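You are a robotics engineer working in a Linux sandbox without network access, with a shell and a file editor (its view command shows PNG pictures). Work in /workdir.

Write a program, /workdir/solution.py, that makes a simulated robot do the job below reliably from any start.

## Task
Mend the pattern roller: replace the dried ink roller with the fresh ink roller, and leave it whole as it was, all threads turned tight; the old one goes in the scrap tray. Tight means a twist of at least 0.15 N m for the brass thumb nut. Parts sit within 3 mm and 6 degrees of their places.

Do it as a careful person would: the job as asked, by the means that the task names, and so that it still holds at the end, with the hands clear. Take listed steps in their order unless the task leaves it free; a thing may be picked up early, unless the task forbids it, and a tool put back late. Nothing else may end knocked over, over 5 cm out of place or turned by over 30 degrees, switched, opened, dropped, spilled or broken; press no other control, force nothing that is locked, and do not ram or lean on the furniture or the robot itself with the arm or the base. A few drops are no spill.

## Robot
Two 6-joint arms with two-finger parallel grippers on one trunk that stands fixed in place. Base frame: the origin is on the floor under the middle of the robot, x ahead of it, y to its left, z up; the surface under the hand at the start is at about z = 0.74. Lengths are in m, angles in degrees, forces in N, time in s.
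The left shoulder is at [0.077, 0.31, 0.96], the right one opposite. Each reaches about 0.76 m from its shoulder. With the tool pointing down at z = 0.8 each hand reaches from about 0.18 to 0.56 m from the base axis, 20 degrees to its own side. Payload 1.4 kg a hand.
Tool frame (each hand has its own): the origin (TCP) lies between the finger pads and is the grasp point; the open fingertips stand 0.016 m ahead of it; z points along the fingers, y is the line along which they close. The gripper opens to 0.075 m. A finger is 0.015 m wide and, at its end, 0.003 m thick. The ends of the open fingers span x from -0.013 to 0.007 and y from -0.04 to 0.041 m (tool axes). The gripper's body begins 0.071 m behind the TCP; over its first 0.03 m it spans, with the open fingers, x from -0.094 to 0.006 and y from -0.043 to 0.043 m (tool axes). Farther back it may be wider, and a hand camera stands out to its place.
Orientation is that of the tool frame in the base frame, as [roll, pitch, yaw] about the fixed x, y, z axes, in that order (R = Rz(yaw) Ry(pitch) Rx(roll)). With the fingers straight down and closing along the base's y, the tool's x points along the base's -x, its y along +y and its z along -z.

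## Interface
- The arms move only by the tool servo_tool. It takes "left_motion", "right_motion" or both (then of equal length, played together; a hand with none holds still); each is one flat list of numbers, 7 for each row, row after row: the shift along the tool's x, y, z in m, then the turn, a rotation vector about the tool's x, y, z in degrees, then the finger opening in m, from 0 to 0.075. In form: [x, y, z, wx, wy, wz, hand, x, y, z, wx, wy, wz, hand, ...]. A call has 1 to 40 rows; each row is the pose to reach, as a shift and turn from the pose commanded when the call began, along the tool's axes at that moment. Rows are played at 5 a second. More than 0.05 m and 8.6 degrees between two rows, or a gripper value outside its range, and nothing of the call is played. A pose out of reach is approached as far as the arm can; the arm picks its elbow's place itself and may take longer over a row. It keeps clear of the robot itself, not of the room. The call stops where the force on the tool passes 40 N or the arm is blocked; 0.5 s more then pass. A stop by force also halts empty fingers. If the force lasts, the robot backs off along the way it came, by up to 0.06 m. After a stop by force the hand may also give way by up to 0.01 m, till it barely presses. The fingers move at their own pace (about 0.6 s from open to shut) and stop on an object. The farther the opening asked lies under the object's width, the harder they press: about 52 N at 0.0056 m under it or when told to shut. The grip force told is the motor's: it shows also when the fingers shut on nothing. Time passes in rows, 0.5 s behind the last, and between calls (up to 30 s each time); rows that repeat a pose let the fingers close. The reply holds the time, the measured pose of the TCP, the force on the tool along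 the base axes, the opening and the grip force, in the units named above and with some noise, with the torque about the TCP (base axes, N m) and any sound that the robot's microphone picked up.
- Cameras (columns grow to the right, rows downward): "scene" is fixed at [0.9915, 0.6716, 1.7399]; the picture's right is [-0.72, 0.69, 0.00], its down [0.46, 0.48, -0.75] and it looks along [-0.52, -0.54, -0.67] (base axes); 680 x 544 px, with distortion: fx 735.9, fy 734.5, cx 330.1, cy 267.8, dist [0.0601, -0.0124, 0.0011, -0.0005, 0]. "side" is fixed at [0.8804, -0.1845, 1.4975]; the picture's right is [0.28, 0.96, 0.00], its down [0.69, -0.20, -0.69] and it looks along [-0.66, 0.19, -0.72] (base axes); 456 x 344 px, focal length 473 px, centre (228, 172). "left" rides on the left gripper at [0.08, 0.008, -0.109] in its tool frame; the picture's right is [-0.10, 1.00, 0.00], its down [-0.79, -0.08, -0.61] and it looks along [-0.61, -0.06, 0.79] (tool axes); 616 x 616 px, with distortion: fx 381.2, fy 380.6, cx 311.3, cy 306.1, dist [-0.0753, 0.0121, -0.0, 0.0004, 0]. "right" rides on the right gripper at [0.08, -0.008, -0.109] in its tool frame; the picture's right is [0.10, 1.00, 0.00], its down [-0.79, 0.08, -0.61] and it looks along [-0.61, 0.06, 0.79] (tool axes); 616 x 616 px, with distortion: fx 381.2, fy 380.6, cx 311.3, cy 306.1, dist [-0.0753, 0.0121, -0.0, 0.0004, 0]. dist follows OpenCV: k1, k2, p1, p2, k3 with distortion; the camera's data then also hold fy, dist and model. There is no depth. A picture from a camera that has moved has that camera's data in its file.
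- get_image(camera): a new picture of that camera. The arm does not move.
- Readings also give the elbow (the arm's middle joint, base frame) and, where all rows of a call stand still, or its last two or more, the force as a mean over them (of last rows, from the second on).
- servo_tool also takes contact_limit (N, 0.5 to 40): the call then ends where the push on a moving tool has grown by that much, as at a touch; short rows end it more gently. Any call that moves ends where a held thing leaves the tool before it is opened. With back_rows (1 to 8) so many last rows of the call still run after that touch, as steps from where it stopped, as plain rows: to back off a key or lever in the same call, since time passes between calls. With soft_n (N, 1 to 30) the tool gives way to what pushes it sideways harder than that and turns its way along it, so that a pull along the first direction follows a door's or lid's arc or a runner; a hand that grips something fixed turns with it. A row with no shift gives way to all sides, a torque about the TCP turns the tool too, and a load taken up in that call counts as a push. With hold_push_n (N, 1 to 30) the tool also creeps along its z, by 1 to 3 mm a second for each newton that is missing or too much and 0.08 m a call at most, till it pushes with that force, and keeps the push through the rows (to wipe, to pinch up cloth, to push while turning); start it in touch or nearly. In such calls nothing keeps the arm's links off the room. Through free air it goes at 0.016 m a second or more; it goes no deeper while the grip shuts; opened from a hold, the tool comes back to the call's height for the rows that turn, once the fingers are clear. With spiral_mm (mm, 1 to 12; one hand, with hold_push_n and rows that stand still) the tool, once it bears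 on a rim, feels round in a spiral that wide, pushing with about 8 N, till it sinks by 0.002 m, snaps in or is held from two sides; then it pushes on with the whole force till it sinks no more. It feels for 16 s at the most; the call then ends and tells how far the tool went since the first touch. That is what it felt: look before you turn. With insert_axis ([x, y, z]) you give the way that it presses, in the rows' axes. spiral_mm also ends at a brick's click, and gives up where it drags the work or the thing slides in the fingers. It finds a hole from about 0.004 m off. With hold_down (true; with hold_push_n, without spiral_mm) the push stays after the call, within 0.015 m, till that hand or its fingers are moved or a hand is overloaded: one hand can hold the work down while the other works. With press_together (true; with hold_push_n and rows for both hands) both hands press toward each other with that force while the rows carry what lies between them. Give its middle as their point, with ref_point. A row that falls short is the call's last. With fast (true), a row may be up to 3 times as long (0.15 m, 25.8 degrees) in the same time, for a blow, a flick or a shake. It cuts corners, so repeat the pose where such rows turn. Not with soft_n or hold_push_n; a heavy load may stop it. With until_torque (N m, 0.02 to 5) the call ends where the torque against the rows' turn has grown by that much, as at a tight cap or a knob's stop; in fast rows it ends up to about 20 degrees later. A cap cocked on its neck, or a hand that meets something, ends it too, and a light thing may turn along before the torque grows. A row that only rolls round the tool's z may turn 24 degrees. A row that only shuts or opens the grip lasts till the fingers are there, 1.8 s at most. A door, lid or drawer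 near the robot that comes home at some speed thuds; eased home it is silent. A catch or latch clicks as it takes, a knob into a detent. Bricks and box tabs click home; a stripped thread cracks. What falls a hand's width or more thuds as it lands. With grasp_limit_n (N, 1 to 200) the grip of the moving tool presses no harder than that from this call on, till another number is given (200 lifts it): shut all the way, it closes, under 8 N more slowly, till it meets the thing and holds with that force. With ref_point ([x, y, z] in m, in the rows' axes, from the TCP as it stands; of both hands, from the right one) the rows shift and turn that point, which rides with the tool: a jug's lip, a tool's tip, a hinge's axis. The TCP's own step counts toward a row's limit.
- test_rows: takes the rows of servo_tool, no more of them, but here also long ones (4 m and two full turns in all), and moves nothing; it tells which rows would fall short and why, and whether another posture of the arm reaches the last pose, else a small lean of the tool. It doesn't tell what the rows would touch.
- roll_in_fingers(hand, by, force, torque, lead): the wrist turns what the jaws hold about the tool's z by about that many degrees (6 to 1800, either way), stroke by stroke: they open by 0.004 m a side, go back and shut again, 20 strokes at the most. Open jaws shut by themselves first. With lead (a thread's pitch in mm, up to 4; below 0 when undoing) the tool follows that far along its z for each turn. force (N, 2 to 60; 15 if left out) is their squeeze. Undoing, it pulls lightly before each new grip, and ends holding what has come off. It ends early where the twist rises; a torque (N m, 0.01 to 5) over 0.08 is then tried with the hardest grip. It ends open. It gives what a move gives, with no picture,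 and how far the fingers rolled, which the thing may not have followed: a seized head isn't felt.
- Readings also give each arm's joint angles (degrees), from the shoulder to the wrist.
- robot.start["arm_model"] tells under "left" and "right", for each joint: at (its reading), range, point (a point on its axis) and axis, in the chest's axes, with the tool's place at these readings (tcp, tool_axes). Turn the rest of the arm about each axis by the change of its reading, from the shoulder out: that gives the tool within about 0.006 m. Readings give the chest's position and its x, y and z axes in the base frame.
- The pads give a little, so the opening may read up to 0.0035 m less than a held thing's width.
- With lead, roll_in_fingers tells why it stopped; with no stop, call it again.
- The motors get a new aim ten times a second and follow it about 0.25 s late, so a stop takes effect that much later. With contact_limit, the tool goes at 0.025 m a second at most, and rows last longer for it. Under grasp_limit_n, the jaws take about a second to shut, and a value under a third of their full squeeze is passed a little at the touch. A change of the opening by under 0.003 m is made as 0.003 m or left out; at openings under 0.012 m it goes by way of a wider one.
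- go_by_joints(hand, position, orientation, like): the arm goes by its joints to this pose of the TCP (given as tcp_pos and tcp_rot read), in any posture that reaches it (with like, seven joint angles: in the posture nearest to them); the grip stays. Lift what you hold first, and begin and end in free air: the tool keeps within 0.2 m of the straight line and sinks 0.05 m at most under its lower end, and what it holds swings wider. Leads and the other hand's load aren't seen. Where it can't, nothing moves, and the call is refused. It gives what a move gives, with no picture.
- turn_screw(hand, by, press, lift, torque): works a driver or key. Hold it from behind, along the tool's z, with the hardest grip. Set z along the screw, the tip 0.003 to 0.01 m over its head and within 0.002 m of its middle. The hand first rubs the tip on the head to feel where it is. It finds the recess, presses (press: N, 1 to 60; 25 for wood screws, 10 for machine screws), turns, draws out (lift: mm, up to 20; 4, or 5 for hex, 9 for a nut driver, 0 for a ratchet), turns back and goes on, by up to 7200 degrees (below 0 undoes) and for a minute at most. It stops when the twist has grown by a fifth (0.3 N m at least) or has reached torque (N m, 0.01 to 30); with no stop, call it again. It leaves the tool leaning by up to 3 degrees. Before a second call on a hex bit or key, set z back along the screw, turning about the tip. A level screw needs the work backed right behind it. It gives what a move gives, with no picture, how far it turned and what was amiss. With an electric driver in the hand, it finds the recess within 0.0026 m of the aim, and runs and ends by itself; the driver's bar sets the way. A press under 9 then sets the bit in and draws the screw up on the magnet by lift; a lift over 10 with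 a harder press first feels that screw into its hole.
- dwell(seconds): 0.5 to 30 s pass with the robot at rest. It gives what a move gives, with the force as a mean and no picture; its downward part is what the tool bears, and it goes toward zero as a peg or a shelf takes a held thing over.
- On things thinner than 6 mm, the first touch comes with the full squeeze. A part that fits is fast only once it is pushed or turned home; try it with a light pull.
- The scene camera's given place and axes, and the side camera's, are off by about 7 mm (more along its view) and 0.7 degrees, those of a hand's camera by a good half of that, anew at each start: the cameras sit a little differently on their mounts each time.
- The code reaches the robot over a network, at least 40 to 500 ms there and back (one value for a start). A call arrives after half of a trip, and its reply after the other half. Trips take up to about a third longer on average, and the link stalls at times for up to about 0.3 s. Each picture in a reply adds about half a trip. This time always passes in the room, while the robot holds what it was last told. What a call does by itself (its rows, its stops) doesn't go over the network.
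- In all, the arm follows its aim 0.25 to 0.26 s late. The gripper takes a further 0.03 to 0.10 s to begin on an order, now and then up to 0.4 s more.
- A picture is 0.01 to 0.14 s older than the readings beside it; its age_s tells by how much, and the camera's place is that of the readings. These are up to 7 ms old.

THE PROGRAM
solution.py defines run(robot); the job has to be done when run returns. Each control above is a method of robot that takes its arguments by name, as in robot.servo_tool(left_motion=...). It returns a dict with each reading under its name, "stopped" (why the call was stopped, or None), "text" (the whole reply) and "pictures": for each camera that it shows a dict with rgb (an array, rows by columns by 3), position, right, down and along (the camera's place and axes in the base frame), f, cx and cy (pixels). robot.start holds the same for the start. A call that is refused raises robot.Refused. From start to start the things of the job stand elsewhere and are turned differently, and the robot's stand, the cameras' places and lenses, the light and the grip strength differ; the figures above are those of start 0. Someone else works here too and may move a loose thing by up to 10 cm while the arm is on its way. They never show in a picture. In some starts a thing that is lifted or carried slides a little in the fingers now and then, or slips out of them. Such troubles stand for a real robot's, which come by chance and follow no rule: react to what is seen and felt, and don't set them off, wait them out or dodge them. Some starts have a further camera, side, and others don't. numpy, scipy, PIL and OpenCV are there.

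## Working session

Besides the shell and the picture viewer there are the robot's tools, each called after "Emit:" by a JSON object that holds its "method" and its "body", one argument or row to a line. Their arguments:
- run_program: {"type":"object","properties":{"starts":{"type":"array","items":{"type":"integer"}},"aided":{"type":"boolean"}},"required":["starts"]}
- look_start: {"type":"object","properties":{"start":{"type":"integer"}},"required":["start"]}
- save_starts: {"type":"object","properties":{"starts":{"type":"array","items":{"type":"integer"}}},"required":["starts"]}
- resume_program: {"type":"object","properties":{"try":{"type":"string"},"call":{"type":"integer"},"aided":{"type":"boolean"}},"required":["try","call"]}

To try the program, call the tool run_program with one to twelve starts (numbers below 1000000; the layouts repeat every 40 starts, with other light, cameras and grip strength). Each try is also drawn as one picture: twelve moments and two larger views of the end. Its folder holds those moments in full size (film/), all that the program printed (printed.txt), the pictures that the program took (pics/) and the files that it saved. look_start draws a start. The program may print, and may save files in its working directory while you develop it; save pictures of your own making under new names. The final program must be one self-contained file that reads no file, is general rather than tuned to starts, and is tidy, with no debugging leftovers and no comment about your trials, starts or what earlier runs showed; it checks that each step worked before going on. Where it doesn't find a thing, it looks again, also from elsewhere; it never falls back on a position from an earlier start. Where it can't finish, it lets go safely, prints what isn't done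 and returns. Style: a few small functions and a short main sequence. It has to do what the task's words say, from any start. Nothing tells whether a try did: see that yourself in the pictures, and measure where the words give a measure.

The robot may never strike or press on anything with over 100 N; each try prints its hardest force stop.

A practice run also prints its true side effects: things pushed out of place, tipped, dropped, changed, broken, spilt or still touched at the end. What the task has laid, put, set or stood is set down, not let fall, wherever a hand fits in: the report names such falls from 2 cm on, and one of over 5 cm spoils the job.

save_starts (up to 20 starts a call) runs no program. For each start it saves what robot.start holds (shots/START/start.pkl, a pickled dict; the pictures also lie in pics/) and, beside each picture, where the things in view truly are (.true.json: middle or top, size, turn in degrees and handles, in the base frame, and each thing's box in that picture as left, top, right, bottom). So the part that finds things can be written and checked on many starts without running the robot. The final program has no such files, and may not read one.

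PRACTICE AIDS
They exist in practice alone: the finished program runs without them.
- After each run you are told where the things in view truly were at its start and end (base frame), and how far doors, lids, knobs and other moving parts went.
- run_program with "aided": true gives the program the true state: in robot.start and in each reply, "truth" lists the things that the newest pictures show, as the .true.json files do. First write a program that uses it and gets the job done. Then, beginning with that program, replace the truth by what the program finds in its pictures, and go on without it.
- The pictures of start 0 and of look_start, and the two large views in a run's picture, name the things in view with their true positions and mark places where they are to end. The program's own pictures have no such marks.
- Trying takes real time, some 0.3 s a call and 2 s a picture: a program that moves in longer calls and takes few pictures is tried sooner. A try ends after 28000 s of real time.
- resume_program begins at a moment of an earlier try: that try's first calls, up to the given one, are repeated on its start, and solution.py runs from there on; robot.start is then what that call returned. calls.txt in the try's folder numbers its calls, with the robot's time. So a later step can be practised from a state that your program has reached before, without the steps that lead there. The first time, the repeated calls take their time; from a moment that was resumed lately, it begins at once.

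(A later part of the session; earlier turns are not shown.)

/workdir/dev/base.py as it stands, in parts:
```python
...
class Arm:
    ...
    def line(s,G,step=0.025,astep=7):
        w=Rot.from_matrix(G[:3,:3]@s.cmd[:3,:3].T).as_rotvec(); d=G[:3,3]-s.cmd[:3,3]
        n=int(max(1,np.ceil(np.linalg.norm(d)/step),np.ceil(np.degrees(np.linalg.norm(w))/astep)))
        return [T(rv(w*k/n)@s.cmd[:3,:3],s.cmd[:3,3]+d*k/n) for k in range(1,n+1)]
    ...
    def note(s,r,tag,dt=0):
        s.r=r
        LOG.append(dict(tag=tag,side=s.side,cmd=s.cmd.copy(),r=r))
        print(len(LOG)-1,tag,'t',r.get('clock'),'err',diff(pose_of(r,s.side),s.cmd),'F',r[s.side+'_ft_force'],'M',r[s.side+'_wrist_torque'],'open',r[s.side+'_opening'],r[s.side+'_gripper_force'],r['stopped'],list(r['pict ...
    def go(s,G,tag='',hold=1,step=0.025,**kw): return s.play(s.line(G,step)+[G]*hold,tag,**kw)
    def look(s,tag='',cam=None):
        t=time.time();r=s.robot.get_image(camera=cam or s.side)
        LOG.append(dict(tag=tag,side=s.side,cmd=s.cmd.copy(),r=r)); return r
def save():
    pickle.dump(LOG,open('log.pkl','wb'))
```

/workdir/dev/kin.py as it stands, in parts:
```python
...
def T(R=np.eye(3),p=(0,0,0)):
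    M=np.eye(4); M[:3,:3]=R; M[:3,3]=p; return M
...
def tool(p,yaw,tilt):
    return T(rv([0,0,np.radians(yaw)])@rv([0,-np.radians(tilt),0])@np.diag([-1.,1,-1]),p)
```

```bash
cd /workdir; ls -R runs | head -50; cat runs/003_start0/calls.txt | cut -c1-300; head -30 runs/003_start0/printed.txt; ls pics
```

```text
runs:
003_start0

runs/003_start0:
calls.txt
film
film.png
log.pkl
pics
printed.txt
solution.py

runs/003_start0/film:
00_0s.png
01_0s.png
02_6s.png
03_6s.png
04_6s.png
05_12s.png
06_12s.png
07_19s.png
08_19s.png
09_19s.png
10_22s.png
11_22s.png

runs/003_start0/pics:
000_left.json
000_left.png
000_right.json
000_right.png
000_scene.json
000_scene.png
000_side.json
000_side.png
002_left.json
002_left.png
1 4.8 s servo_tool
2 5.0 s get_image
3 6.4 s servo_tool
4 7.7 s servo_tool
5 9.5 s servo_tool
6 11.1 s servo_tool
7 12.2 s servo_tool
8 14.6 s servo_tool
9 16.5 s servo_tool
10 18.5 s servo_tool
11 20.3 s servo_tool
12 21.8 s dwell
0 high t 4.8 err [-5.5  4.3 -4.1  0.7  1.2  0.5] F [3.5, -2.5, -0.3] M [0.05, 0.04, 0.0] open 0.0751 0.0 None [] 4.0
clock: 4.8
left_tcp_pos: [0.4645, 0.0053, 0.9159]
left_tcp_rot: [-178.8, 14.3, 90.8]
left_ft_force: [3.5, -2.5, -0.3]
left_wrist_torque: [0.05, 0.04, 0.0]
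left_opening: 0.0751
left_gripper_force: 0.0
left_joint angles: [36.0, 63.4, 0.0, 21.1, 87.8, 77.9, -52.6]
left_elbow: [0.267, 0.149, 1.0779]
right_tcp_pos: [0.2972, -0.1533, 0.9752]
right_tcp_rot: [179.7, 0.1, -179.9]
right_ft_force: [1.1, 1.3, 0.1]
right_wrist_torque: [-0.01, -0.02, 0.02]
right_opening: 0.0751
right_gripper_force: 0.1
right_joint angles: [27.5, 9.6, 0.0, 95.3, 74.9, 89.8, 27.4]
right_elbow: [0.1168, -0.27, 1.22]
left joints allow a turn about the tool's z of: [60.0, 0.0]
chest position: [-0.0, 0.0, 0.9599]
chest axes: [[1.0, 0.0, 0.0], [0.0, 1.0, 0.0], [0.0, 0.0, 1.0]]
dict_keys(['stopped', 'text', 'clock', 'left_tcp_pos', 'left_tcp_rot', 'left_ft_force', 'left_wrist_torque', 'left_opening', 'left_gripper_force', 'left_joint angles', 'left_elbow', 'right_tcp_pos', 'right_tcp_rot', 'right_ft_force', 'right_wrist_torque', 'right_opening', 'right_gripper_force', 'right_joint angles', 'right_elbow', "left joints allow a turn about the tool's z of", 'chest position', 'chest axes', 'truth', 'pictures'])
taken
dict_keys(['stopped', 'text', 'taken', 'truth', 'pictures'])
2 mid t 6.4 err [ 2.2 -1.   3.5 -0.7 -1.   0.2] F [-5.2, 3.7, -1.8] M [-0.02, 0.0, -0.01] open 0.0751 0.0 None [] 1.1
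3 low t 7.7 err [ 0.5  1.1  3.  -0.1 -0.1  0.2] F [0.2, 0.0, 1.1] M [0.03, 0.0, 0.01] open 0.0751 0.1 None [] 1.4
4 g30 t 9.5 err [-0.5  0.7  1.8  0.   0.   0.2] F [-2.3, 1.2, 0.3] M [-0.01, 0.02, 0.0] open 0.0303 0.1 None [] 1.3
5 g0 t 11.1 err [ 0.7 -0.1  2.  -0.1 -0.1  0.1] F [-2.6, 2.8, -0.7] M [0.02, 0.01, -0.02] open 0.0 37.5 None [] 1.1
6 nut t 12.2 err [-4.8  1.7 -4.5  0.6  1.  -0.3] F [3.2, -1.4, -1.5] M [0.02, 0.01, -0.06] open 0.0605 0.3 None [] 0.9
7 nut40 t 14.6 err [ 0.5 -0.5  1.1 -0.1 -0.1 -0.4] F [2.3, -0.7, 0.6] M [-0.05, 0.04, -0.01] open 0.0605 0.1 None [] 2.2
```

View /workdir/runs/003_start0/film.png

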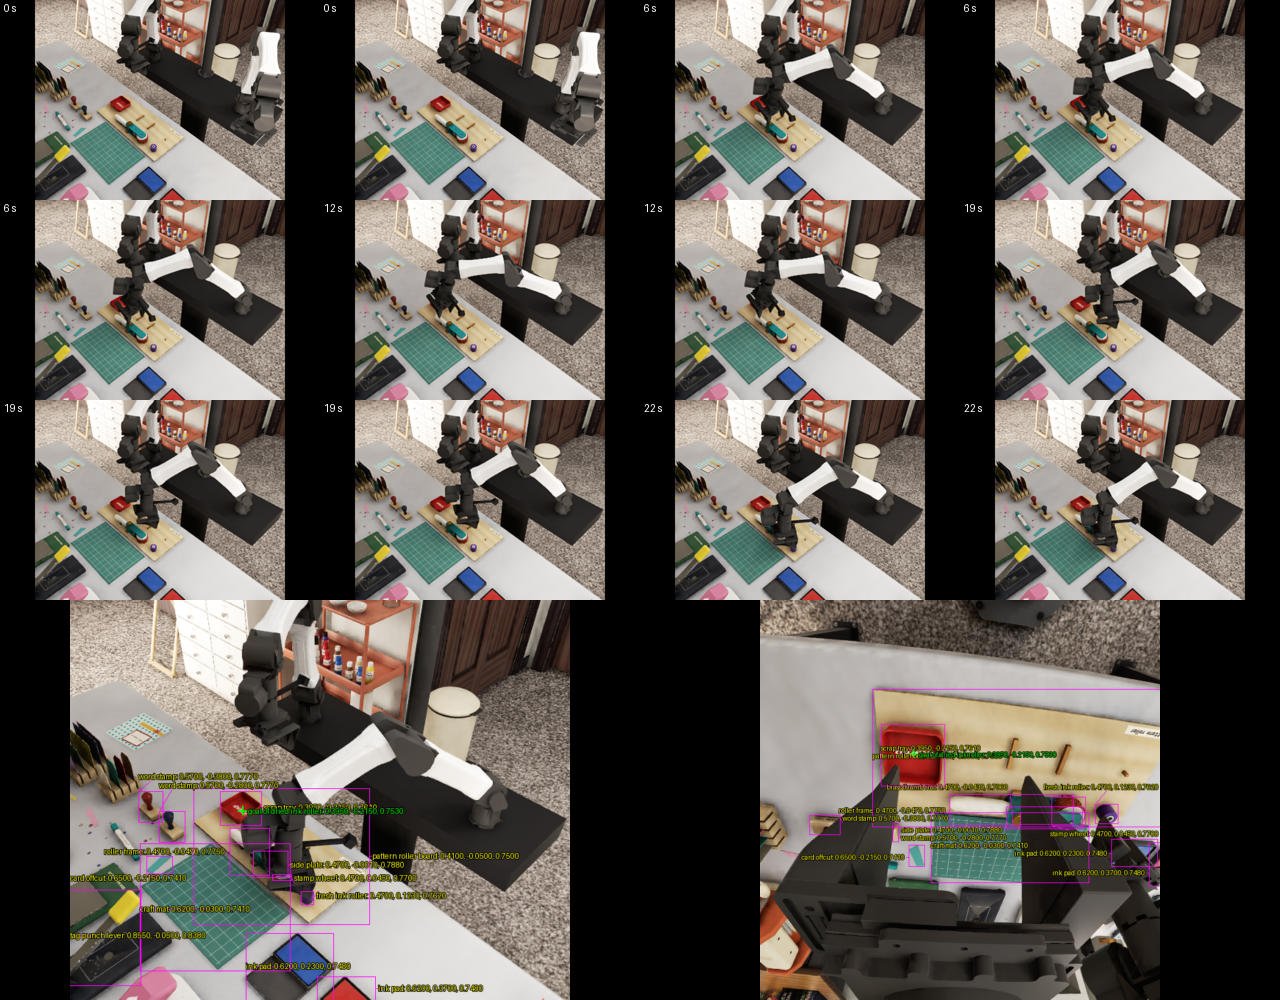

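```bash
cd /workdir && cat > dev/e1.py <<'E'
def run(robot):
    th={t['name']:t for t in robot.start['truth']} if isinstance(robot.start['truth'],list) else {t['name']:t for t in robot.start['truth']['things']}
    c=np.array(th['dried ink roller']['centre']); 
    a=Arm(robot,'left')
    def g(G,tag,n=4):
        a.go(G,tag,hold=1)
        for k in range(n): a.note(robot.dwell(seconds=0.5),'  dwell')
        a.look(tag)
    try:
        g(tool(c+[0,0,0.15],-90,15),'high',8)
        g(tool(c+[0,0,0.09],-90,15),'mid')
        g(tool(c+[0,0,0.06],-90,15),'low',8)
        for d in (1,2,3,2,1,0):
            a.go(tool(c+[d*.001,0,0.06],-90,15),'x%d'%d,hold=4); a.note(robot.dwell(seconds=1),'  dwell')
        for d in (1,2,3,2,1,0):
            a.go(tool(c+[0,0,0.06+d*.001],-90,15),'z%d'%d,hold=4); a.note(robot.dwell(seconds=1),'  dwell')
        a.grip=0.03; g(a.cmd,'g30',1)
        a.grip=0.0; g(a.cmd,'g0',1)
        a.grip=0.06
        g(tool(c+[0,-0.044,0.06],-90,15),'nut')
        g(tool(c+[0,-0.044,0.06],-40,15),'nut40')
        g(tool(c+[0,0,0.07],0,25),'front')
        g(tool(c+[-0.08,0.0,0.05],-30,0),'rests')
        g(tool(c+[0,0.122,0.04],-30,0),'fresh')
    finally: save()
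E
cat dev/kin.py dev/base.py dev/e1.py > solution.py
```

```text
(no output)
```

Emit:
{"method": "run_program", "body": {
  "starts": [0],
  "aided": true
}}

```text
start 0: the program ran to its end; ended at 103 s after 86 calls; force stops 0; side effects: none; picture: runs/004_start0/film.png
truly, at the start (base frame, m): stamp wheel middle [0.47, 0.045, 0.77], turned -90.0 degrees; fresh ink roller middle [0.47, 0.123, 0.762], turned -54.0 degrees; side plate middle [0.47, -0.001, 0.788], turned -90.0 degrees; brass thumb nut middle [0.47, -0.043, 0.796], turned -90.0 degrees; dried ink roller middle [0.47, 0.001, 0.77], turned -90.0 degrees; roller scrap top [0.395, -0.215, 0.753], turned -90.0 degrees; scrap tray middle [0.395, -0.215, 0.761], turned -90.0 degrees; pattern roller board middle [0.41, -0.05, 0.75], turned -90.0 degrees; roller frame middle [0.47, -0.047, 0.775], turned -90.0 degrees; glitter jar middle [0.42, 0.66, 0.768], turned -80.0 degrees; glue bottle middle [0.5, 0.65, 0.8], turned -110.0 degrees; word stamp middle [0.57, -0.28, 0.777], turned -90.0 degrees; note card middle [0.567, 0.52, 0.741], turned -90.0 degrees; word stamp middle [0.57, -0.38, 0.777], turned -90.0 degrees; ink pad middle [0.62, 0.37, 0.748], turned -90.0 degrees; craft mat middle [0.62, -0.03, 0.741], turned -90.0 degrees
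truly, at the end (base frame, m): stamp wheel middle [0.47, 0.045, 0.77], turned -90.0 degrees; fresh ink roller middle [0.47, 0.123, 0.762], turned -54.0 degrees; side plate middle [0.47, -0.001, 0.788], turned -90.0 degrees; brass thumb nut middle [0.47, -0.043, 0.796], turned -90.0 degrees; dried ink roller middle [0.47, 0.001, 0.77], turned -90.0 degrees; roller scrap top [0.395, -0.215, 0.753], turned -90.0 degrees; roller frame middle [0.47, -0.047, 0.775], turned -90.0 degrees; ink pad middle [0.62, 0.23, 0.748], turned -90.0 degrees; pattern roller board middle [0.41, -0.05, 0.75], turned -90.0 degrees; craft mat middle [0.62, -0.03, 0.741], turned -90.0 degrees; scrap tray middle [0.395, -0.215, 0.761], turned -90.0 degrees; ink pad middle [0.62, 0.37, 0.748], turned -90.0 degrees; word stamp middle [0.57, -0.28, 0.777], turned -90.0 degrees; card offcut middle [0.65, -0.215, 0.741], turned -168.0 degrees; word stamp middle [0.57, -0.38, 0.777], turned -90.0 degrees; tag punch lever middle [0.855, -0.05, 0.838], turned to -0.0 degrees (shut 0.0, open 26.0)
truly, parts that move: tag punch lever turns from 0 (shut) to 26 (open) degrees: -0 at the start, -0 to -0 on the way, -0 at the end; eyelet press handle turns from 0 (shut) to 60 (open) degrees: -0 at the start, -0 to -0 on the way, -0 at the end
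2, -0.8, 1.3] M [0.04, 0.02, -0.01] open 0.0605 0.1 None [] 0
62 nut40 t 79.7 err [-0.4  0.7  0.7 -0.1  0.1 -0.2] F [-3.2, 2.4, -1.3] M [-0.03, 0.01, 0.02] open 0.0605 0.0 None [] 2.3
63   dwell t 80.8 err [ 0.2 -0.5  1.5 -0.3 -0.  -0.2] F [-3.3, 1.7, -0.4] M [-0.01, 0.01, 0.01] open 0.0605 0.1 None [] 0
64   dwell t 81.8 err [ 0.2 -0.6  1.5 -0.3 -0.  -0.2] F [-3.3, 1.4, -0.2] M [0.0, 0.0, -0.05] open 0.0605 0.0 None [] 0
65   dwell t 82.9 err [ 0.2 -0.6  1.5 -0.3 -0.  -0.2] F [-2.4, 1.4, -0.1] M [-0.07, -0.02, 0.01] open 0.0605 0.1 None [] 0
66   dwell t 84.0 err [ 0.2 -0.6  1.5 -0.3 -0.  -0.2] F [-2.3, 1.3, 0.6] M [-0.04, -0.03, -0.06] open 0.0605 0.1 None [] 0
68 front t 86.1 err [-0.7 -0.2 -1.7  0.2  0.1 -0.3] F [3.4, -1.8, 0.6] M [-0.05, 0.01, -0.01] open 0.0605 0.0 None [] 1.6
69   dwell t 87.1 err [-0.8 -0.2 -1.7  0.2  0.1 -0.3] F [2.7, -2.3, 0.1] M [-0.02, 0.02, -0.04] open 0.0605 0.1 None [] 0
70   dwell t 88.2 err [-0.8 -0.2 -1.7  0.2  0.1 -0.3] F [1.9, -2.0, 0.0] M [-0.02, 0.03, -0.06] open 0.0605 0.0 None [] 0
71   dwell t 89.3 err [-0.8 -0.1 -1.6  0.2  0.1 -0.3] F [1.7, -1.6, -0.3] M [-0.01, 0.02, 0.01] open 0.0605 0.1 None [] 0
72   dwell t 90.3 err [-0.8 -0.1 -1.6  0.2  0.1 -0.3] F [1.9, -1.4, 0.4] M [-0.01, -0.03, 0.01] open 0.0605 0.1 None [] 0
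74 rests t 92.4 err [ 1.1 -1.1  2.1 -0.  -0.2  0.2] F [-4.3, 3.4, 0.7] M [0.04, -0.04, 0.03] open 0.0605 0.1 None [] 1.5
75   dwell t 93.5 err [ 1.2 -1.2  2.2 -0.  -0.2  0.2] F [-3.0, 1.7, -0.3] M [0.03, -0.03, 0.02] open 0.0605 0.0 None [] 0
76   dwell t 94.5 err [ 1.2 -1.2  2.2 -0.  -0.2  0.2] F [-1.8, 1.6, 0.1] M [0.05, -0.01, 0.05] open 0.0605 0.2 None [] 0
77   dwell t 95.6 err [ 1.2 -1.2  2.2 -0.  -0.2  0.2] F [-3.2, 2.1, -0.2] M [0.03, 0.0, -0.01] open 0.0605 0.1 None [] 0
78   dwell t 96.7 err [ 1.2 -1.3  2.2 -0.  -0.2  0.2] F [-2.9, 2.6, -0.5] M [-0.02, 0.01, -0.04] open 0.0605 0.0 None [] 0
80 fresh t 98.7 err [ 0.9  2.4  1.   0.2 -0.2  0.2] F [-3.6, 0.8, 0.7] M [0.02, -0.02, 0.01] open 0.0605 0.1 None [] 1.7
81   dwell t 99.8 err [ 0.9  2.4  1.   0.2 -0.2  0.2] F [-3.1, 2.2, 0.8] M [0.01, -0.05, -0.02] open 0.0605 0.0 None [] 0
82   dwell t 100.9 err [ 0.9  2.4  1.   0.2 -0.2  0.2] F [-3.9, 1.4, 1.2] M [0.04, -0.01, 0.0] open 0.0605 0.1 None [] 0
83   dwell t 102.0 err [ 0.9  2.4  0.9  0.2 -0.2  0.2] F [-3.0, 0.7, -0.7] M [0.01, -0.02, 0.01] open 0.0605 0.1 None [] 0
84   dwell t 103.0 err [ 1.   2.3  0.9  0.2 -0.2  0.2] F [-2.9, 1.4, -0.2] M [0.0, -0.03, -0.01] open 0.0605 0.0 None [] 0
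```

```bash
cd /workdir; d=$(ls -d runs/* | tail -1); cut -c1-130 $d/printed.txt; ls $d/pics
```

```text
0 high t 4.8 err [-5.5  4.3 -4.1  0.7  1.2  0.5] F [3.5, -2.5, -0.3] M [0.05, 0.04, 0.0] open 0.0751 0.0 None [] 3.9
1   dwell t 6.0 err [-0.9  1.2  3.3 -0.3 -0.4  0.2] F [0.4, -1.4, 0.7] M [-0.01, 0.01, -0.02] open 0.0751 0.1 None [] 0
2   dwell t 7.1 err [-1.9  1.9  1.8 -0.1 -0.1  0.2] F [0.6, -0.3, 0.9] M [0.02, -0.02, 0.0] open 0.0751 0.1 None [] 0
3   dwell t 8.1 err [-1.9  1.9  1.7 -0.1 -0.1  0.2] F [0.8, -0.9, 0.9] M [0.0, 0.02, 0.02] open 0.0751 0.1 None [] 0
4   dwell t 9.2 err [-1.9  1.9  1.6 -0.1 -0.1  0.2] F [0.6, -0.1, 0.9] M [0.03, 0.03, 0.0] open 0.0751 0.1 None [] 0
5   dwell t 10.2 err [-2.   2.   1.5 -0.1 -0.1  0.2] F [0.1, -0.2, 0.9] M [0.01, 0.01, 0.02] open 0.0751 0.0 None [] 0
6   dwell t 11.3 err [-2.   2.   1.5 -0.1 -0.1  0.2] F [-0.4, -2.0, 1.1] M [0.02, 0.01, 0.02] open 0.0751 0.0 None [] 0
7   dwell t 12.4 err [-2.   2.   1.4 -0.1 -0.1  0.2] F [0.3, -1.3, 0.9] M [-0.01, 0.01, 0.01] open 0.0751 0.0 None [] 0
8   dwell t 13.4 err [-2.   2.   1.4 -0.1 -0.1  0.2] F [0.9, 0.5, 0.4] M [0.03, 0.05, 0.05] open 0.0751 0.1 None [] 0
10 mid t 14.9 err [ 2.5 -0.9  3.  -0.8 -1.1  0.2] F [-4.7, 2.7, -0.6] M [0.02, -0.03, -0.01] open 0.0751 0.1 None [] 1.1
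11   dwell t 16.0 err [-1.   1.2  0.5 -0.2 -0.2  0.2] F [-4.3, 2.6, -0.7] M [-0.01, -0.01, 0.04] open 0.0751 0.0 None [] 0
12   dwell t 17.0 err [ 0.3  0.7  1.9 -0.4 -0.5  0.1] F [-4.9, 3.3, -0.6] M [-0.03, -0.02, 0.0] open 0.0751 0.1 None [] 0
13   dwell t 18.1 err [ 0.3  0.6  1.9 -0.4 -0.5  0.1] F [-4.3, 3.0, -1.0] M [-0.01, 0.01, 0.01] open 0.0751 0.0 None [] 0
14   dwell t 19.1 err [ 0.3  0.6  1.9 -0.4 -0.5  0.1] F [-4.5, 3.1, -1.1] M [-0.01, -0.03, 0.01] open 0.0751 0.0 None [] 0
16 low t 20.4 err [ 0.3  0.9  2.3 -0.1 -0.   0.2] F [-4.0, 2.4, 0.0] M [0.02, -0.02, 0.0] open 0.0751 0.0 None [] 1.0
17   dwell t 21.5 err [ 0.3  0.8  2.3 -0.1 -0.1  0.2] F [-1.9, 0.5, -0.1] M [0.01, -0.01, 0.0] open 0.0751 0.0 None [] 0
18   dwell t 22.6 err [ 0.3  0.8  2.3 -0.1 -0.   0.2] F [-1.1, 1.3, 1.5] M [0.0, -0.02, 0.0] open 0.0751 0.1 None [] 0
19   dwell t 23.6 err [ 0.3  0.8  2.2 -0.1 -0.   0.2] F [-1.6, 0.5, -0.1] M [-0.01, 0.0, -0.01] open 0.0751 0.1 None [] 0
20   dwell t 24.7 err [ 0.3  0.8  2.2 -0.1 -0.   0.2] F [-1.1, 0.8, 0.0] M [-0.02, -0.01, 0.03] open 0.0751 0.0 None [] 0
21   dwell t 25.8 err [ 0.3  0.8  2.2 -0.1 -0.   0.2] F [-1.8, 1.0, 0.0] M [0.04, 0.04, 0.02] open 0.0751 0.0 None [] 0
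22   dwell t 26.8 err [ 0.3  0.8  2.1 -0.1 -0.   0.2] F [-0.1, 0.2, 0.3] M [0.0, 0.01, 0.04] open 0.0751 0.0 None [] 0
23   dwell t 27.9 err [ 0.3  0.8  2.1 -0.1 -0.   0.2] F [-0.9, 0.1, 1.8] M [0.02, 0.02, 0.0] open 0.0751 0.1 None [] 0
24   dwell t 29.0 err [ 0.3  0.8  2.1 -0.1 -0.   0.2] F [-1.5, 1.1, -0.2] M [0.01, 0.01, 0.04] open 0.0751 0.0 None [] 0
26 x1 t 30.7 err [ 1.1 -0.5  1.8 -0.2 -0.2  0.2] F [-3.7, 1.8, -0.8] M [-0.01, -0.03, 0.0] open 0.0751 0.1 None [] 1.2
27   dwell t 32.2 err [ 1.2 -0.6  1.8 -0.2 -0.2  0.2] F [-2.4, 1.7, -0.1] M [0.01, -0.01, 0.07] open 0.0751 0.0 None [] 0
28 x2 t 33.8 err [ 0.8 -0.5  2.7 -0.2 -0.3  0.2] F [-2.8, 2.2, 0.1] M [0.02, -0.03, 0.01] open 0.0751 0.1 None [] 1.2
29   dwell t 35.4 err [ 0.9 -0.5  2.7 -0.2 -0.3  0.2] F [-2.5, 1.5, -0.1] M [-0.03, -0.02, 0.0] open 0.0751 0.1 None [] 0
30 x3 t 37.0 err [ 1.1 -0.7  1.4 -0.2 -0.3  0.2] F [-4.0, 2.1, -0.2] M [-0.02, -0.01, 0.02] open 0.0751 0.0 None [] 1.2
31   dwell t 38.5 err [ 1.1 -0.7  1.4 -0.2 -0.3  0.2] F [-3.3, 2.7, 0.1] M [0.0, -0.04, 0.01] open 0.0751 0.1 None [] 0
32 x2 t 40.1 err [-0.3  0.4 -0.6 -0.   0.1  0.2] F [1.7, -1.6, 0.1] M [0.01, -0.01, 0.02] open 0.0751 0.1 None [] 1.4
33   dwell t 41.6 err [-0.3  0.4 -0.6 -0.   0.1  0.2] F [1.8, -0.6, -0.4] M [0.04, -0.01, 0.02] open 0.0751 0.1 None [] 0
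34 x1 t 43.3 err [ 0.7  0.4 -0.6 -0.   0.1  0.2] F [3.1, -2.0, -0.1] M [-0.03, -0.02, 0.01] open 0.0751 0.1 None [] 1.2
35   dwell t 44.8 err [ 0.7  0.4 -0.5 -0.   0.1  0.2] F [1.8, -0.8, 0.4] M [0.02, -0.03, 0.03] open 0.0751 0.0 None [] 0
36 x0 t 46.4 err [-0.3  1.4 -1.   0.2  0.3  0.1] F [3.5, -2.1, 0.3] M [0.03, 0.04, 0.01] open 0.0751 0.1 None [] 1.2
37   dwell t 47.9 err [-0.4  1.4 -1.   0.2  0.3  0.1] F [3.6, -3.1, 0.0] M [0.02, 0.03, 0.01] open 0.0751 0.1 None [] 0
38 z1 t 49.5 err [ 1.3  0.7 -0.1  0.  -0.   0.1] F [-1.1, 0.0, -0.8] M [0.0, -0.06, 0.03] open 0.0751 0.0 None [] 1.1
39   dwell t 51.1 err [ 1.3  0.6  0.   0.  -0.   0.1] F [-1.1, -0.8, -0.2] M [-0.02, 0.02, -0.01] open 0.0751 0.0 None [] 0
40 z2 t 52.6 err [ 1.4  0.6 -0.9 -0.1 -0.   0.1] F [-1.6, 0.0, -0.7] M [0.0, -0.01, 0.0] open 0.0751 0.1 None [] 1.1
41   dwell t 54.2 err [ 1.4  0.6 -0.8 -0.1 -0.   0.1] F [0.1, -0.4, -0.9] M [-0.01, -0.01, 0.02] open 0.0751 0.0 None [] 0
42 z3 t 55.8 err [ 1.  -0.1 -1.7 -0.1 -0.1  0. ] F [-0.3, 0.3, -0.8] M [0.02, -0.05, 0.0] open 0.0751 0.0 None [] 1.3
43   dwell t 57.4 err [ 1.  -0.1 -1.6 -0.1 -0.1  0. ] F [0.4, -0.6, -0.8] M [-0.03, -0.01, 0.03] open 0.0751 0.0 None [] 0
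44 z2 t 58.9 err [ 0.9 -0.2 -0.7 -0.1 -0.1  0. ] F [1.2, -0.7, -0.5] M [0.02, 0.01, -0.02] open 0.0751 0.0 None [] 1.2
45   dwell t 60.5 err [ 0.9 -0.2 -0.7 -0.1 -0.1  0. ] F [1.2, -0.2, 0.3] M [0.01, -0.02, 0.01] open 0.0751 0.0 None [] 0
46 z1 t 62.1 err [ 0.4  0.9 -0.4 -0.   0.1  0.1] F [0.9, -0.7, 0.2] M [-0.01, -0.01, 0.01] open 0.0751 0.0 None [] 1.2
47   dwell t 63.6 err [ 0.3  0.9 -0.5 -0.   0.1  0.1] F [2.5, -1.7, 0.1] M [-0.02, 0.01, -0.01] open 0.0751 0.1 None [] 0
48 z0 t 65.2 err [-1.1  1.4 -1.5  0.2  0.3  0. ] F [3.5, -1.8, -0.7] M [0.0, -0.01, -0.01] open 0.0751 0.1 None [] 1.2
49   dwell t 66.8 err [-1.1  1.4 -1.5  0.2  0.3  0. ] F [3.1, -2.1, -0.4] M [0.01, 0.09, -0.01] open 0.0751 0.1 None [] 0
50 g30 t 68.1 err [-1.4  1.8 -2.   0.1  0.1  0.1] F [4.2, -2.5, -0.6] M [-0.02, -0.02, 0.01] open 0.0303 0.0 None [] 1.1
51   dwell t 69.2 err [-1.4  1.8 -1.9  0.1  0.1  0.1] F [4.1, -1.7, -0.4] M [0.0, -0.05, -0.05] open 0.0303 0.1 None [] 0
53 g0 t 70.4 err [ 0.4 -0.1  1.1 -0.1 -0.1  0. ] F [-1.5, 1.2, 0.2] M [-0.02, 0.0, -0.02] open 0.0 37.2 None [] 0.9
54   dwell t 71.5 err [ 0.4 -0.1  1.1 -0.1 -0.1  0. ] F [-0.7, 2.0, 0.8] M [0.01, -0.01, 0.01] open 0.0 37.7 None [] 0
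56 nut t 73.0 err [-4.6  2.6 -7.9  1.1  1.6 -0.3] F [1.0, 0.2, -2.4] M [0.01, 0.02, -0.04] open 0.0605 0.0 None [] 1.1
57   dwell t 74.0 err [ 1.5 -2.3  2.8 -0.4 -0.2 -0.3] F [-0.8, 0.1, 0.9] M [-0.02, 0.01, -0.06] open 0.0605 0.0 None [] 0
58   dwell t 75.1 err [ 0.5 -1.6  1.6 -0.2  0.  -0.3] F [-0.2, -0.5, 1.5] M [0.02, 0.02, -0.01] open 0.0605 0.0 None [] 0
59   dwell t 76.2 err [ 0.5 -1.6  1.4 -0.2  0.  -0.3] F [0.2, 0.2, 1.2] M [0.04, 0.06, -0.01] open 0.0605 0.0 None [] 0
60   dwell t 77.2 err [ 0.5 -1.6  1.3 -0.2  0.  -0.3] F [-1.2, -0.8, 1.3] M [0.04, 0.02, -0.01] open 0.0605 0.1 None [] 0
62 nut40 t 79.7 err [-0.4  0.7  0.7 -0.1  0.1 -0.2] F [-3.2, 2.4, -1.3] M [-0.03, 0.01, 0.02] open 0.0605 0.0 None [] 2.3
63   dwell t 80.8 err [ 0.2 -0.5  1.5 -0.3 -0.  -0.2] F [-3.3, 1.7, -0.4] M [-0.01, 0.01, 0.01] open 0.0605 0.1 None [] 0
64   dwell t 81.8 err [ 0.2 -0.6  1.5 -0.3 -0.  -0.2] F [-3.3, 1.4, -0.2] M [0.0, 0.0, -0.05] open 0.0605 0.0 None [] 0
65   dwell t 82.9 err [ 0.2 -0.6  1.5 -0.3 -0.  -0.2] F [-2.4, 1.4, -0.1] M [-0.07, -0.02, 0.01] open 0.0605 0.1 None [] 0
66   dwell t 84.0 err [ 0.2 -0.6  1.5 -0.3 -0.  -0.2] F [-2.3, 1.3, 0.6] M [-0.04, -0.03, -0.06] open 0.0605 0.1 None [] 0
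68 front t 86.1 err [-0.7 -0.2 -1.7  0.2  0.1 -0.3] F [3.4, -1.8, 0.6] M [-0.05, 0.01, -0.01] open 0.0605 0.0 None [] 1.6
69   dwell t 87.1 err [-0.8 -0.2 -1.7  0.2  0.1 -0.3] F [2.7, -2.3, 0.1] M [-0.02, 0.02, -0.04] open 0.0605 0.1 None [] 0
70   dwell t 88.2 err [-0.8 -0.2 -1.7  0.2  0.1 -0.3] F [1.9, -2.0, 0.0] M [-0.02, 0.03, -0.06] open 0.0605 0.0 None [] 0
71   dwell t 89.3 err [-0.8 -0.1 -1.6  0.2  0.1 -0.3] F [1.7, -1.6, -0.3] M [-0.01, 0.02, 0.01] open 0.0605 0.1 None [] 0
72   dwell t 90.3 err [-0.8 -0.1 -1.6  0.2  0.1 -0.3] F [1.9, -1.4, 0.4] M [-0.01, -0.03, 0.01] open 0.0605 0.1 None [] 0
74 rests t 92.4 err [ 1.1 -1.1  2.1 -0.  -0.2  0.2] F [-4.3, 3.4, 0.7] M [0.04, -0.04, 0.03] open 0.0605 0.1 None [] 1.5
75   dwell t 93.5 err [ 1.2 -1.2  2.2 -0.  -0.2  0.2] F [-3.0, 1.7, -0.3] M [0.03, -0.03, 0.02] open 0.0605 0.0 None [] 0
76   dwell t 94.5 err [ 1.2 -1.2  2.2 -0.  -0.2  0.2] F [-1.8, 1.6, 0.1] M [0.05, -0.01, 0.05] open 0.0605 0.2 None [] 0
77   dwell t 95.6 err [ 1.2 -1.2  2.2 -0.  -0.2  0.2] F [-3.2, 2.1, -0.2] M [0.03, 0.0, -0.01] open 0.0605 0.1 None [] 0
78   dwell t 96.7 err [ 1.2 -1.3  2.2 -0.  -0.2  0.2] F [-2.9, 2.6, -0.5] M [-0.02, 0.01, -0.04] open 0.0605 0.0 None [] 0
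80 fresh t 98.7 err [ 0.9  2.4  1.   0.2 -0.2  0.2] F [-3.6, 0.8, 0.7] M [0.02, -0.02, 0.01] open 0.0605 0.1 None [] 1.7
81   dwell t 99.8 err [ 0.9  2.4  1.   0.2 -0.2  0.2] F [-3.1, 2.2, 0.8] M [0.01, -0.05, -0.02] open 0.0605 0.0 None [] 0
82   dwell t 100.9 err [ 0.9  2.4  1.   0.2 -0.2  0.2] F [-3.9, 1.4, 1.2] M [0.04, -0.01, 0.0] open 0.0605 0.1 None [] 0
83   dwell t 102.0 err [ 0.9  2.4  0.9  0.2 -0.2  0.2] F [-3.0, 0.7, -0.7] M [0.01, -0.02, 0.01] open 0.0605 0.1 None [] 0
84   dwell t 103.0 err [ 1.   2.3  0.9  0.2 -0.2  0.2] F [-2.9, 1.4, -0.2] M [0.0, -0.03, -0.01] open 0.0605 0.0 None [] 0
000_left.json
000_left.png
000_right.json
000_right.png
000_scene.json
000_scene.png
000_side.json
000_side.png
012_left.json
012_left.png
019_left.json
019_left.png
031_left.json
031_left.png
064_left.json
064_left.png
068_left.json
068_left.png
075_left.json
075_left.png
082_left.json
082_left.png
089_left.json
089_left.png
096_left.json
096_left.png
103_left.json
103_left.png
```

```bash
cd /workdir; cat > dev/mont.py <<'E'
import sys,cv2,numpy as np,glob,os
def mont(ims,cols,out,scale=1):
    ims=[cv2.resize(i,None,fx=scale,fy=scale,interpolation=cv2.INTER_AREA if scale<1 else cv2.INTER_CUBIC) if scale!=1 else i for i in ims]
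    h=max(i.shape[0] for i in ims);w=max(i.shape[1] for i in ims)
    ims=[cv2.copyMakeBorder(i,0,h-i.shape[0],0,w-i.shape[1],0) for i in ims]
    while len(ims)%cols: ims.append(np.zeros_like(ims[0]))
    cv2.imwrite(out,np.vstack([np.hstack(ims[i:i+cols]) for i in range(0,len(ims),cols)]))
if __name__=='__main__':
    ims=[]
    for f in sys.argv[4:]:
        im=cv2.imread(f); cv2.putText(im,os.path.basename(f)[:-4],(5,20),0,0.7,(0,255,255),2); ims.append(im)
    mont(ims,int(sys.argv[2]),sys.argv[1],float(sys.argv[3]))
E
python3 dev/mont.py v/m.png 3 0.85 runs/004_start0/pics/{012,019,031,068,075,082,089,096,103}_left.png
```

```text
(no output)
```

View /workdir/v/m.png

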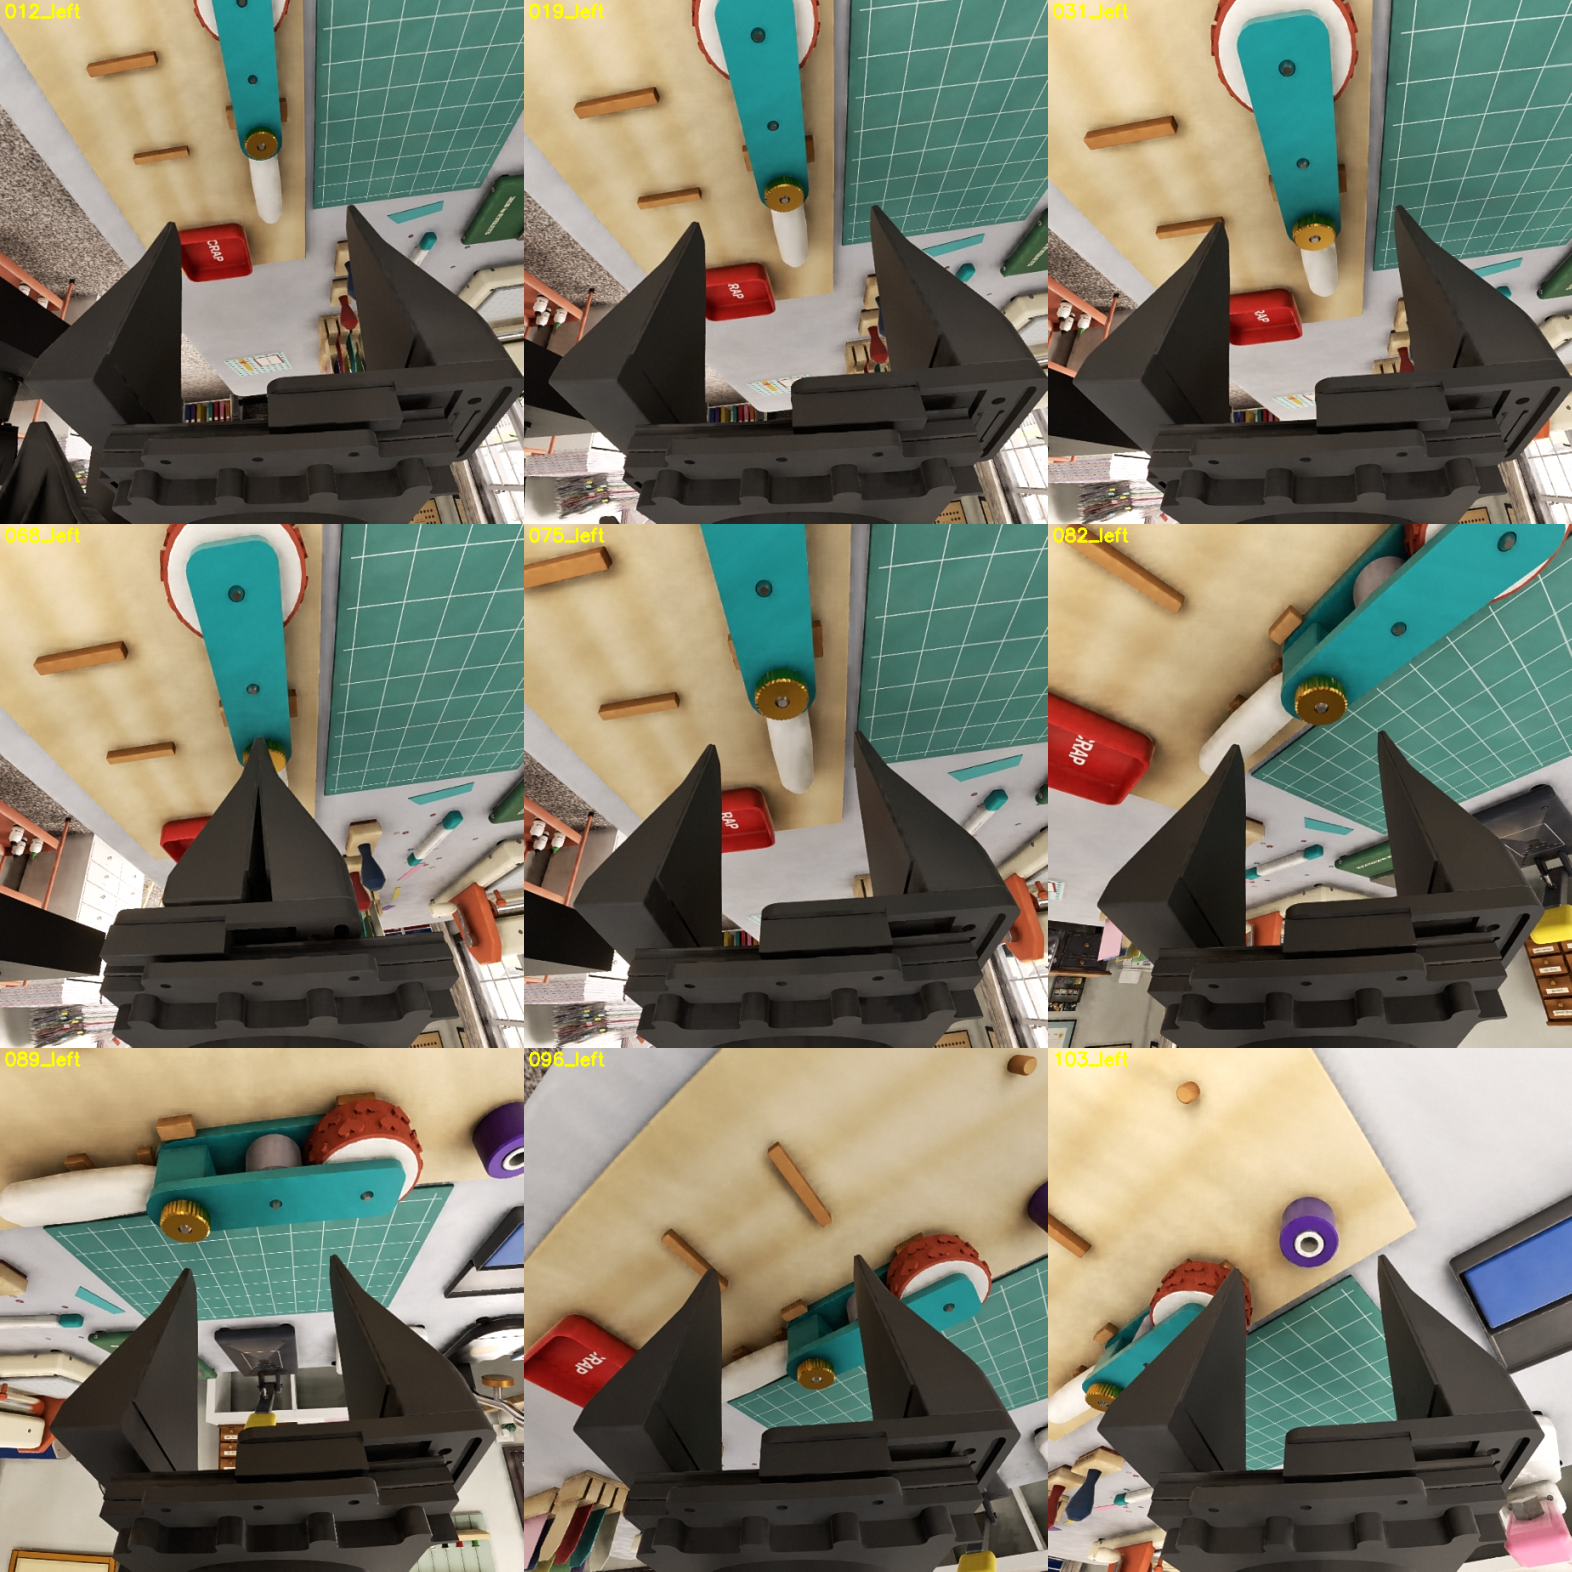

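```bash
cd /workdir; python3 -c "
import sys; sys.path.insert(0,'dev')
from mont import *
p='runs/004_start0/pics/%s_left.png'
L=[('031',282,80),('075',303,207),('075',282,75),('089',218,200),('089',325,140),('103',305,215)]
mont([cv2.imread(p%n)[max(y-55,0):y+55,x-55:x+55] for n,x,y in L],3,'v/m.png',4.5)
"
```

```text
(no output)
```

View /workdir/v/m.png

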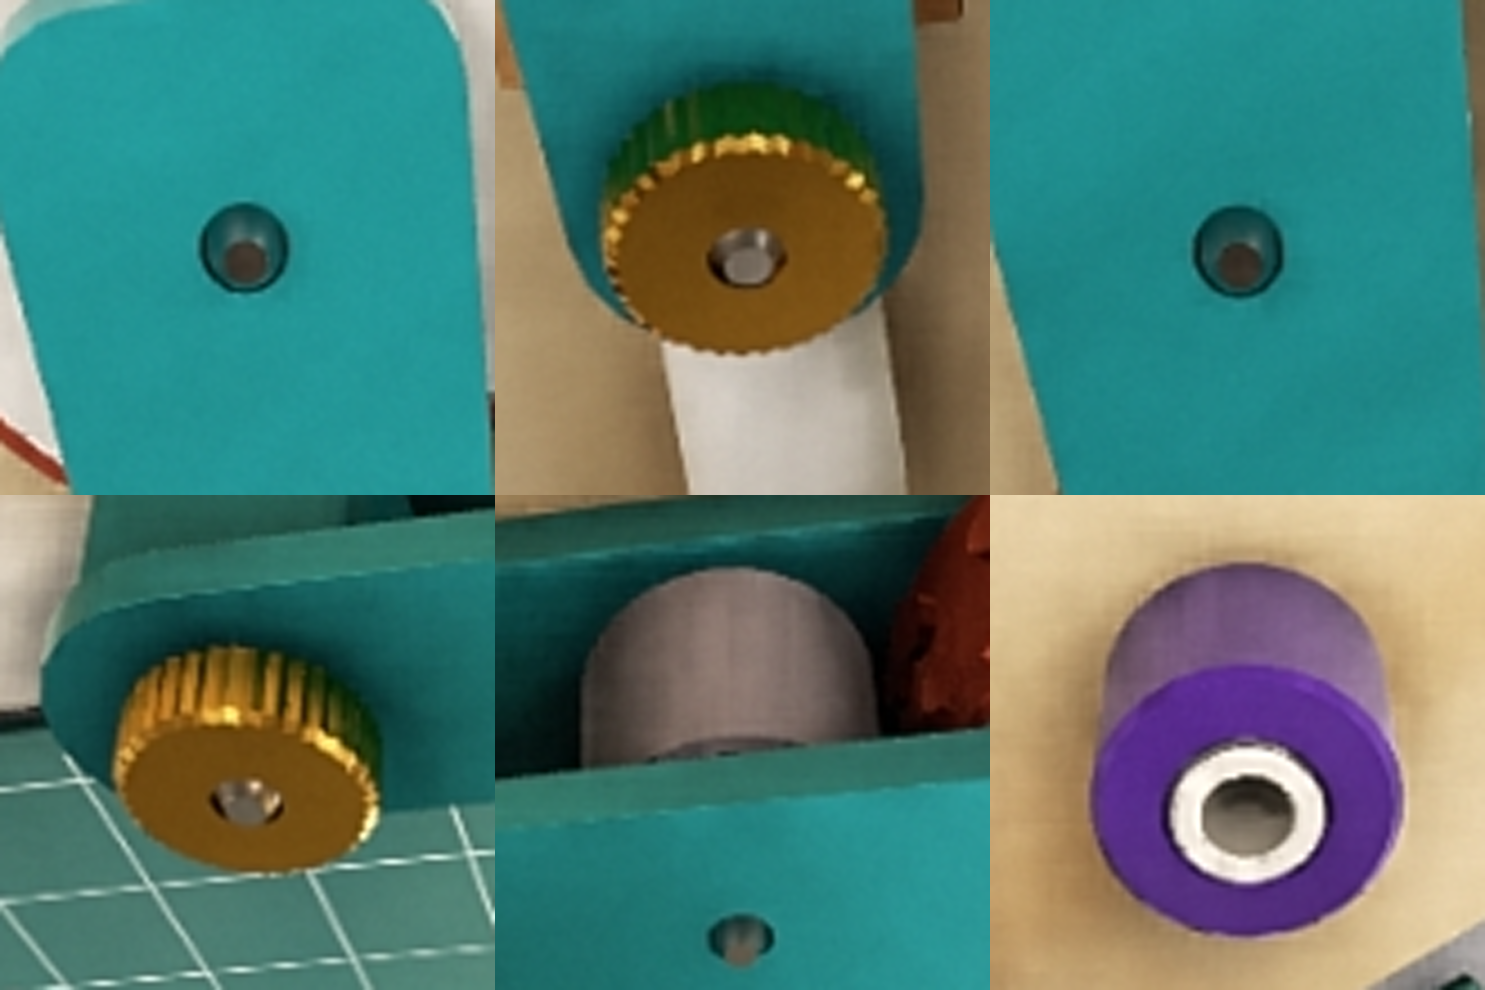

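```bash
cd /workdir; cat > dev/vis0.py <<'E'
import cv2,numpy as np,pickle,sys
sys.path.insert(0,'/workdir/dev')
from kin import *
from mont import mont
np.set_printoptions(precision=4,suppress=True,linewidth=170)
def campose(p):
    R=Rot.from_matrix(np.array([p['right'],p['down'],p['along']]).T).as_matrix(); return T(R,p['position'])
def KD(p): return np.array([[p['f'],0,p['cx']],[0,p.get('fy',p['f']),p['cy']],[0,0,1.]]),np.array(p.get('dist',np.zeros(5)),float)
def proj(p,C,P):
    Q=(np.asarray(P)-C[:3,3])@C[:3,:3]; x=Q[...,0]/Q[...,2]; y=Q[...,1]/Q[...,2]
    K,d=KD(p); r=x*x+y*y; g=1+d[0]*r+d[1]*r*r+d[4]*r**3
    return np.stack([K[0,0]*(x*g+2*d[2]*x*y+d[3]*(r+2*x*x))+K[0,2],K[1,1]*(y*g+d[2]*(r+2*y*y)+2*d[3]*x*y)+K[1,2]],-1)
def back(p,C,uv,z):
    K,d=KD(p); n=cv2.undistortPoints(np.array(uv,float).reshape(-1,1,2),K,d).reshape(-1,2)
    D=np.c_[n,np.ones(len(n))]@C[:3,:3].T
    return C[:3,3]+D*((z-C[2,3])/D[:,2])[:,None]
def rect(p,C,z,x0,x1,y0,y1,res=0.00025):
    X,Y=np.meshgrid(np.arange(x0,x1,res),np.arange(y0,y1,res),indexing='ij')
    uv=proj(p,C,np.stack([X,Y,X*0+z],-1)).astype(np.float32)
    return cv2.remap(p['rgb'][...,::-1].copy(),uv[...,0],uv[...,1],cv2.INTER_CUBIC)
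def pose_of(r,side): return T(Rot.from_euler('xyz',r[side+'_tcp_rot'],degrees=True).as_matrix(),r[side+'_tcp_pos'])
def diff(A,B): return np.r_[(A[:3,3]-B[:3,3])*1000,np.degrees(Rot.from_matrix(A[:3,:3]@B[:3,:3].T).as_rotvec())].round(2)
E
python3 -c "
import sys; sys.path.insert(0,'dev')
from vis0 import *
L=pickle.load(open('runs/004_start0/log.pkl','rb'))
out=[]
for i,e in enumerate(L):
    if e['r']['pictures']:
        p=e['r']['pictures']['left']; C=campose(p)
        X=np.linalg.inv(pose_of(L[i-1]['r'],'left'))@C
        print(e['tag'],X[:3,3],np.degrees(Rot.from_matrix(X[:3,:3]).as_rotvec()),p['age_s'])
        if e['tag'] in('high','low','rests','front'):
            im=rect(p,C,0.757,0.47-.17,0.47+.05,-0.2,0.18,0.0005)
            for y in np.arange(-.2,.18,.05): cv2.line(im,(int((y+.2)/.0005),0),(int((y+.2)/.0005),1000),(0,0,0),1)
            for x in np.arange(-.15,.05,.05): cv2.line(im,(0,int((x+.17)/.0005)),(1000,int((x+.17)/.0005)),(0,0,0),1)
            out.append(im)
mont(out,2,'v/m.png')
"
```

```text
high [ 0.0787  0.009  -0.1093] [-28.3683 -31.3843  91.6776] 0.032
mid [ 0.0787  0.0092 -0.1092] [-28.3269 -31.3513  91.6998] 0.05
low [ 0.0791  0.0087 -0.109 ] [-28.3519 -31.3154  91.7582] 0.027
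g30 [ 0.0792  0.0091 -0.1088] [-28.3608 -31.4195  91.7236] 0.031
g0 [ 0.079   0.0091 -0.1094] [-28.2951 -31.361   91.7084] 0.037
nut [ 0.0791  0.0092 -0.1092] [-28.3317 -31.4069  91.7082] 0.022
nut40 [ 0.0787  0.0078 -0.1093] [-28.3428 -31.3332  91.779 ] 0.037
front [ 0.0791  0.0068 -0.1088] [-28.4249 -31.257   91.7712] 0.052
rests [ 0.0789  0.0074 -0.1091] [-28.4286 -31.2983  91.7234] 0.046
fresh [ 0.0785  0.0075 -0.1093] [-28.3996 -31.313   91.702 ] 0.028
```

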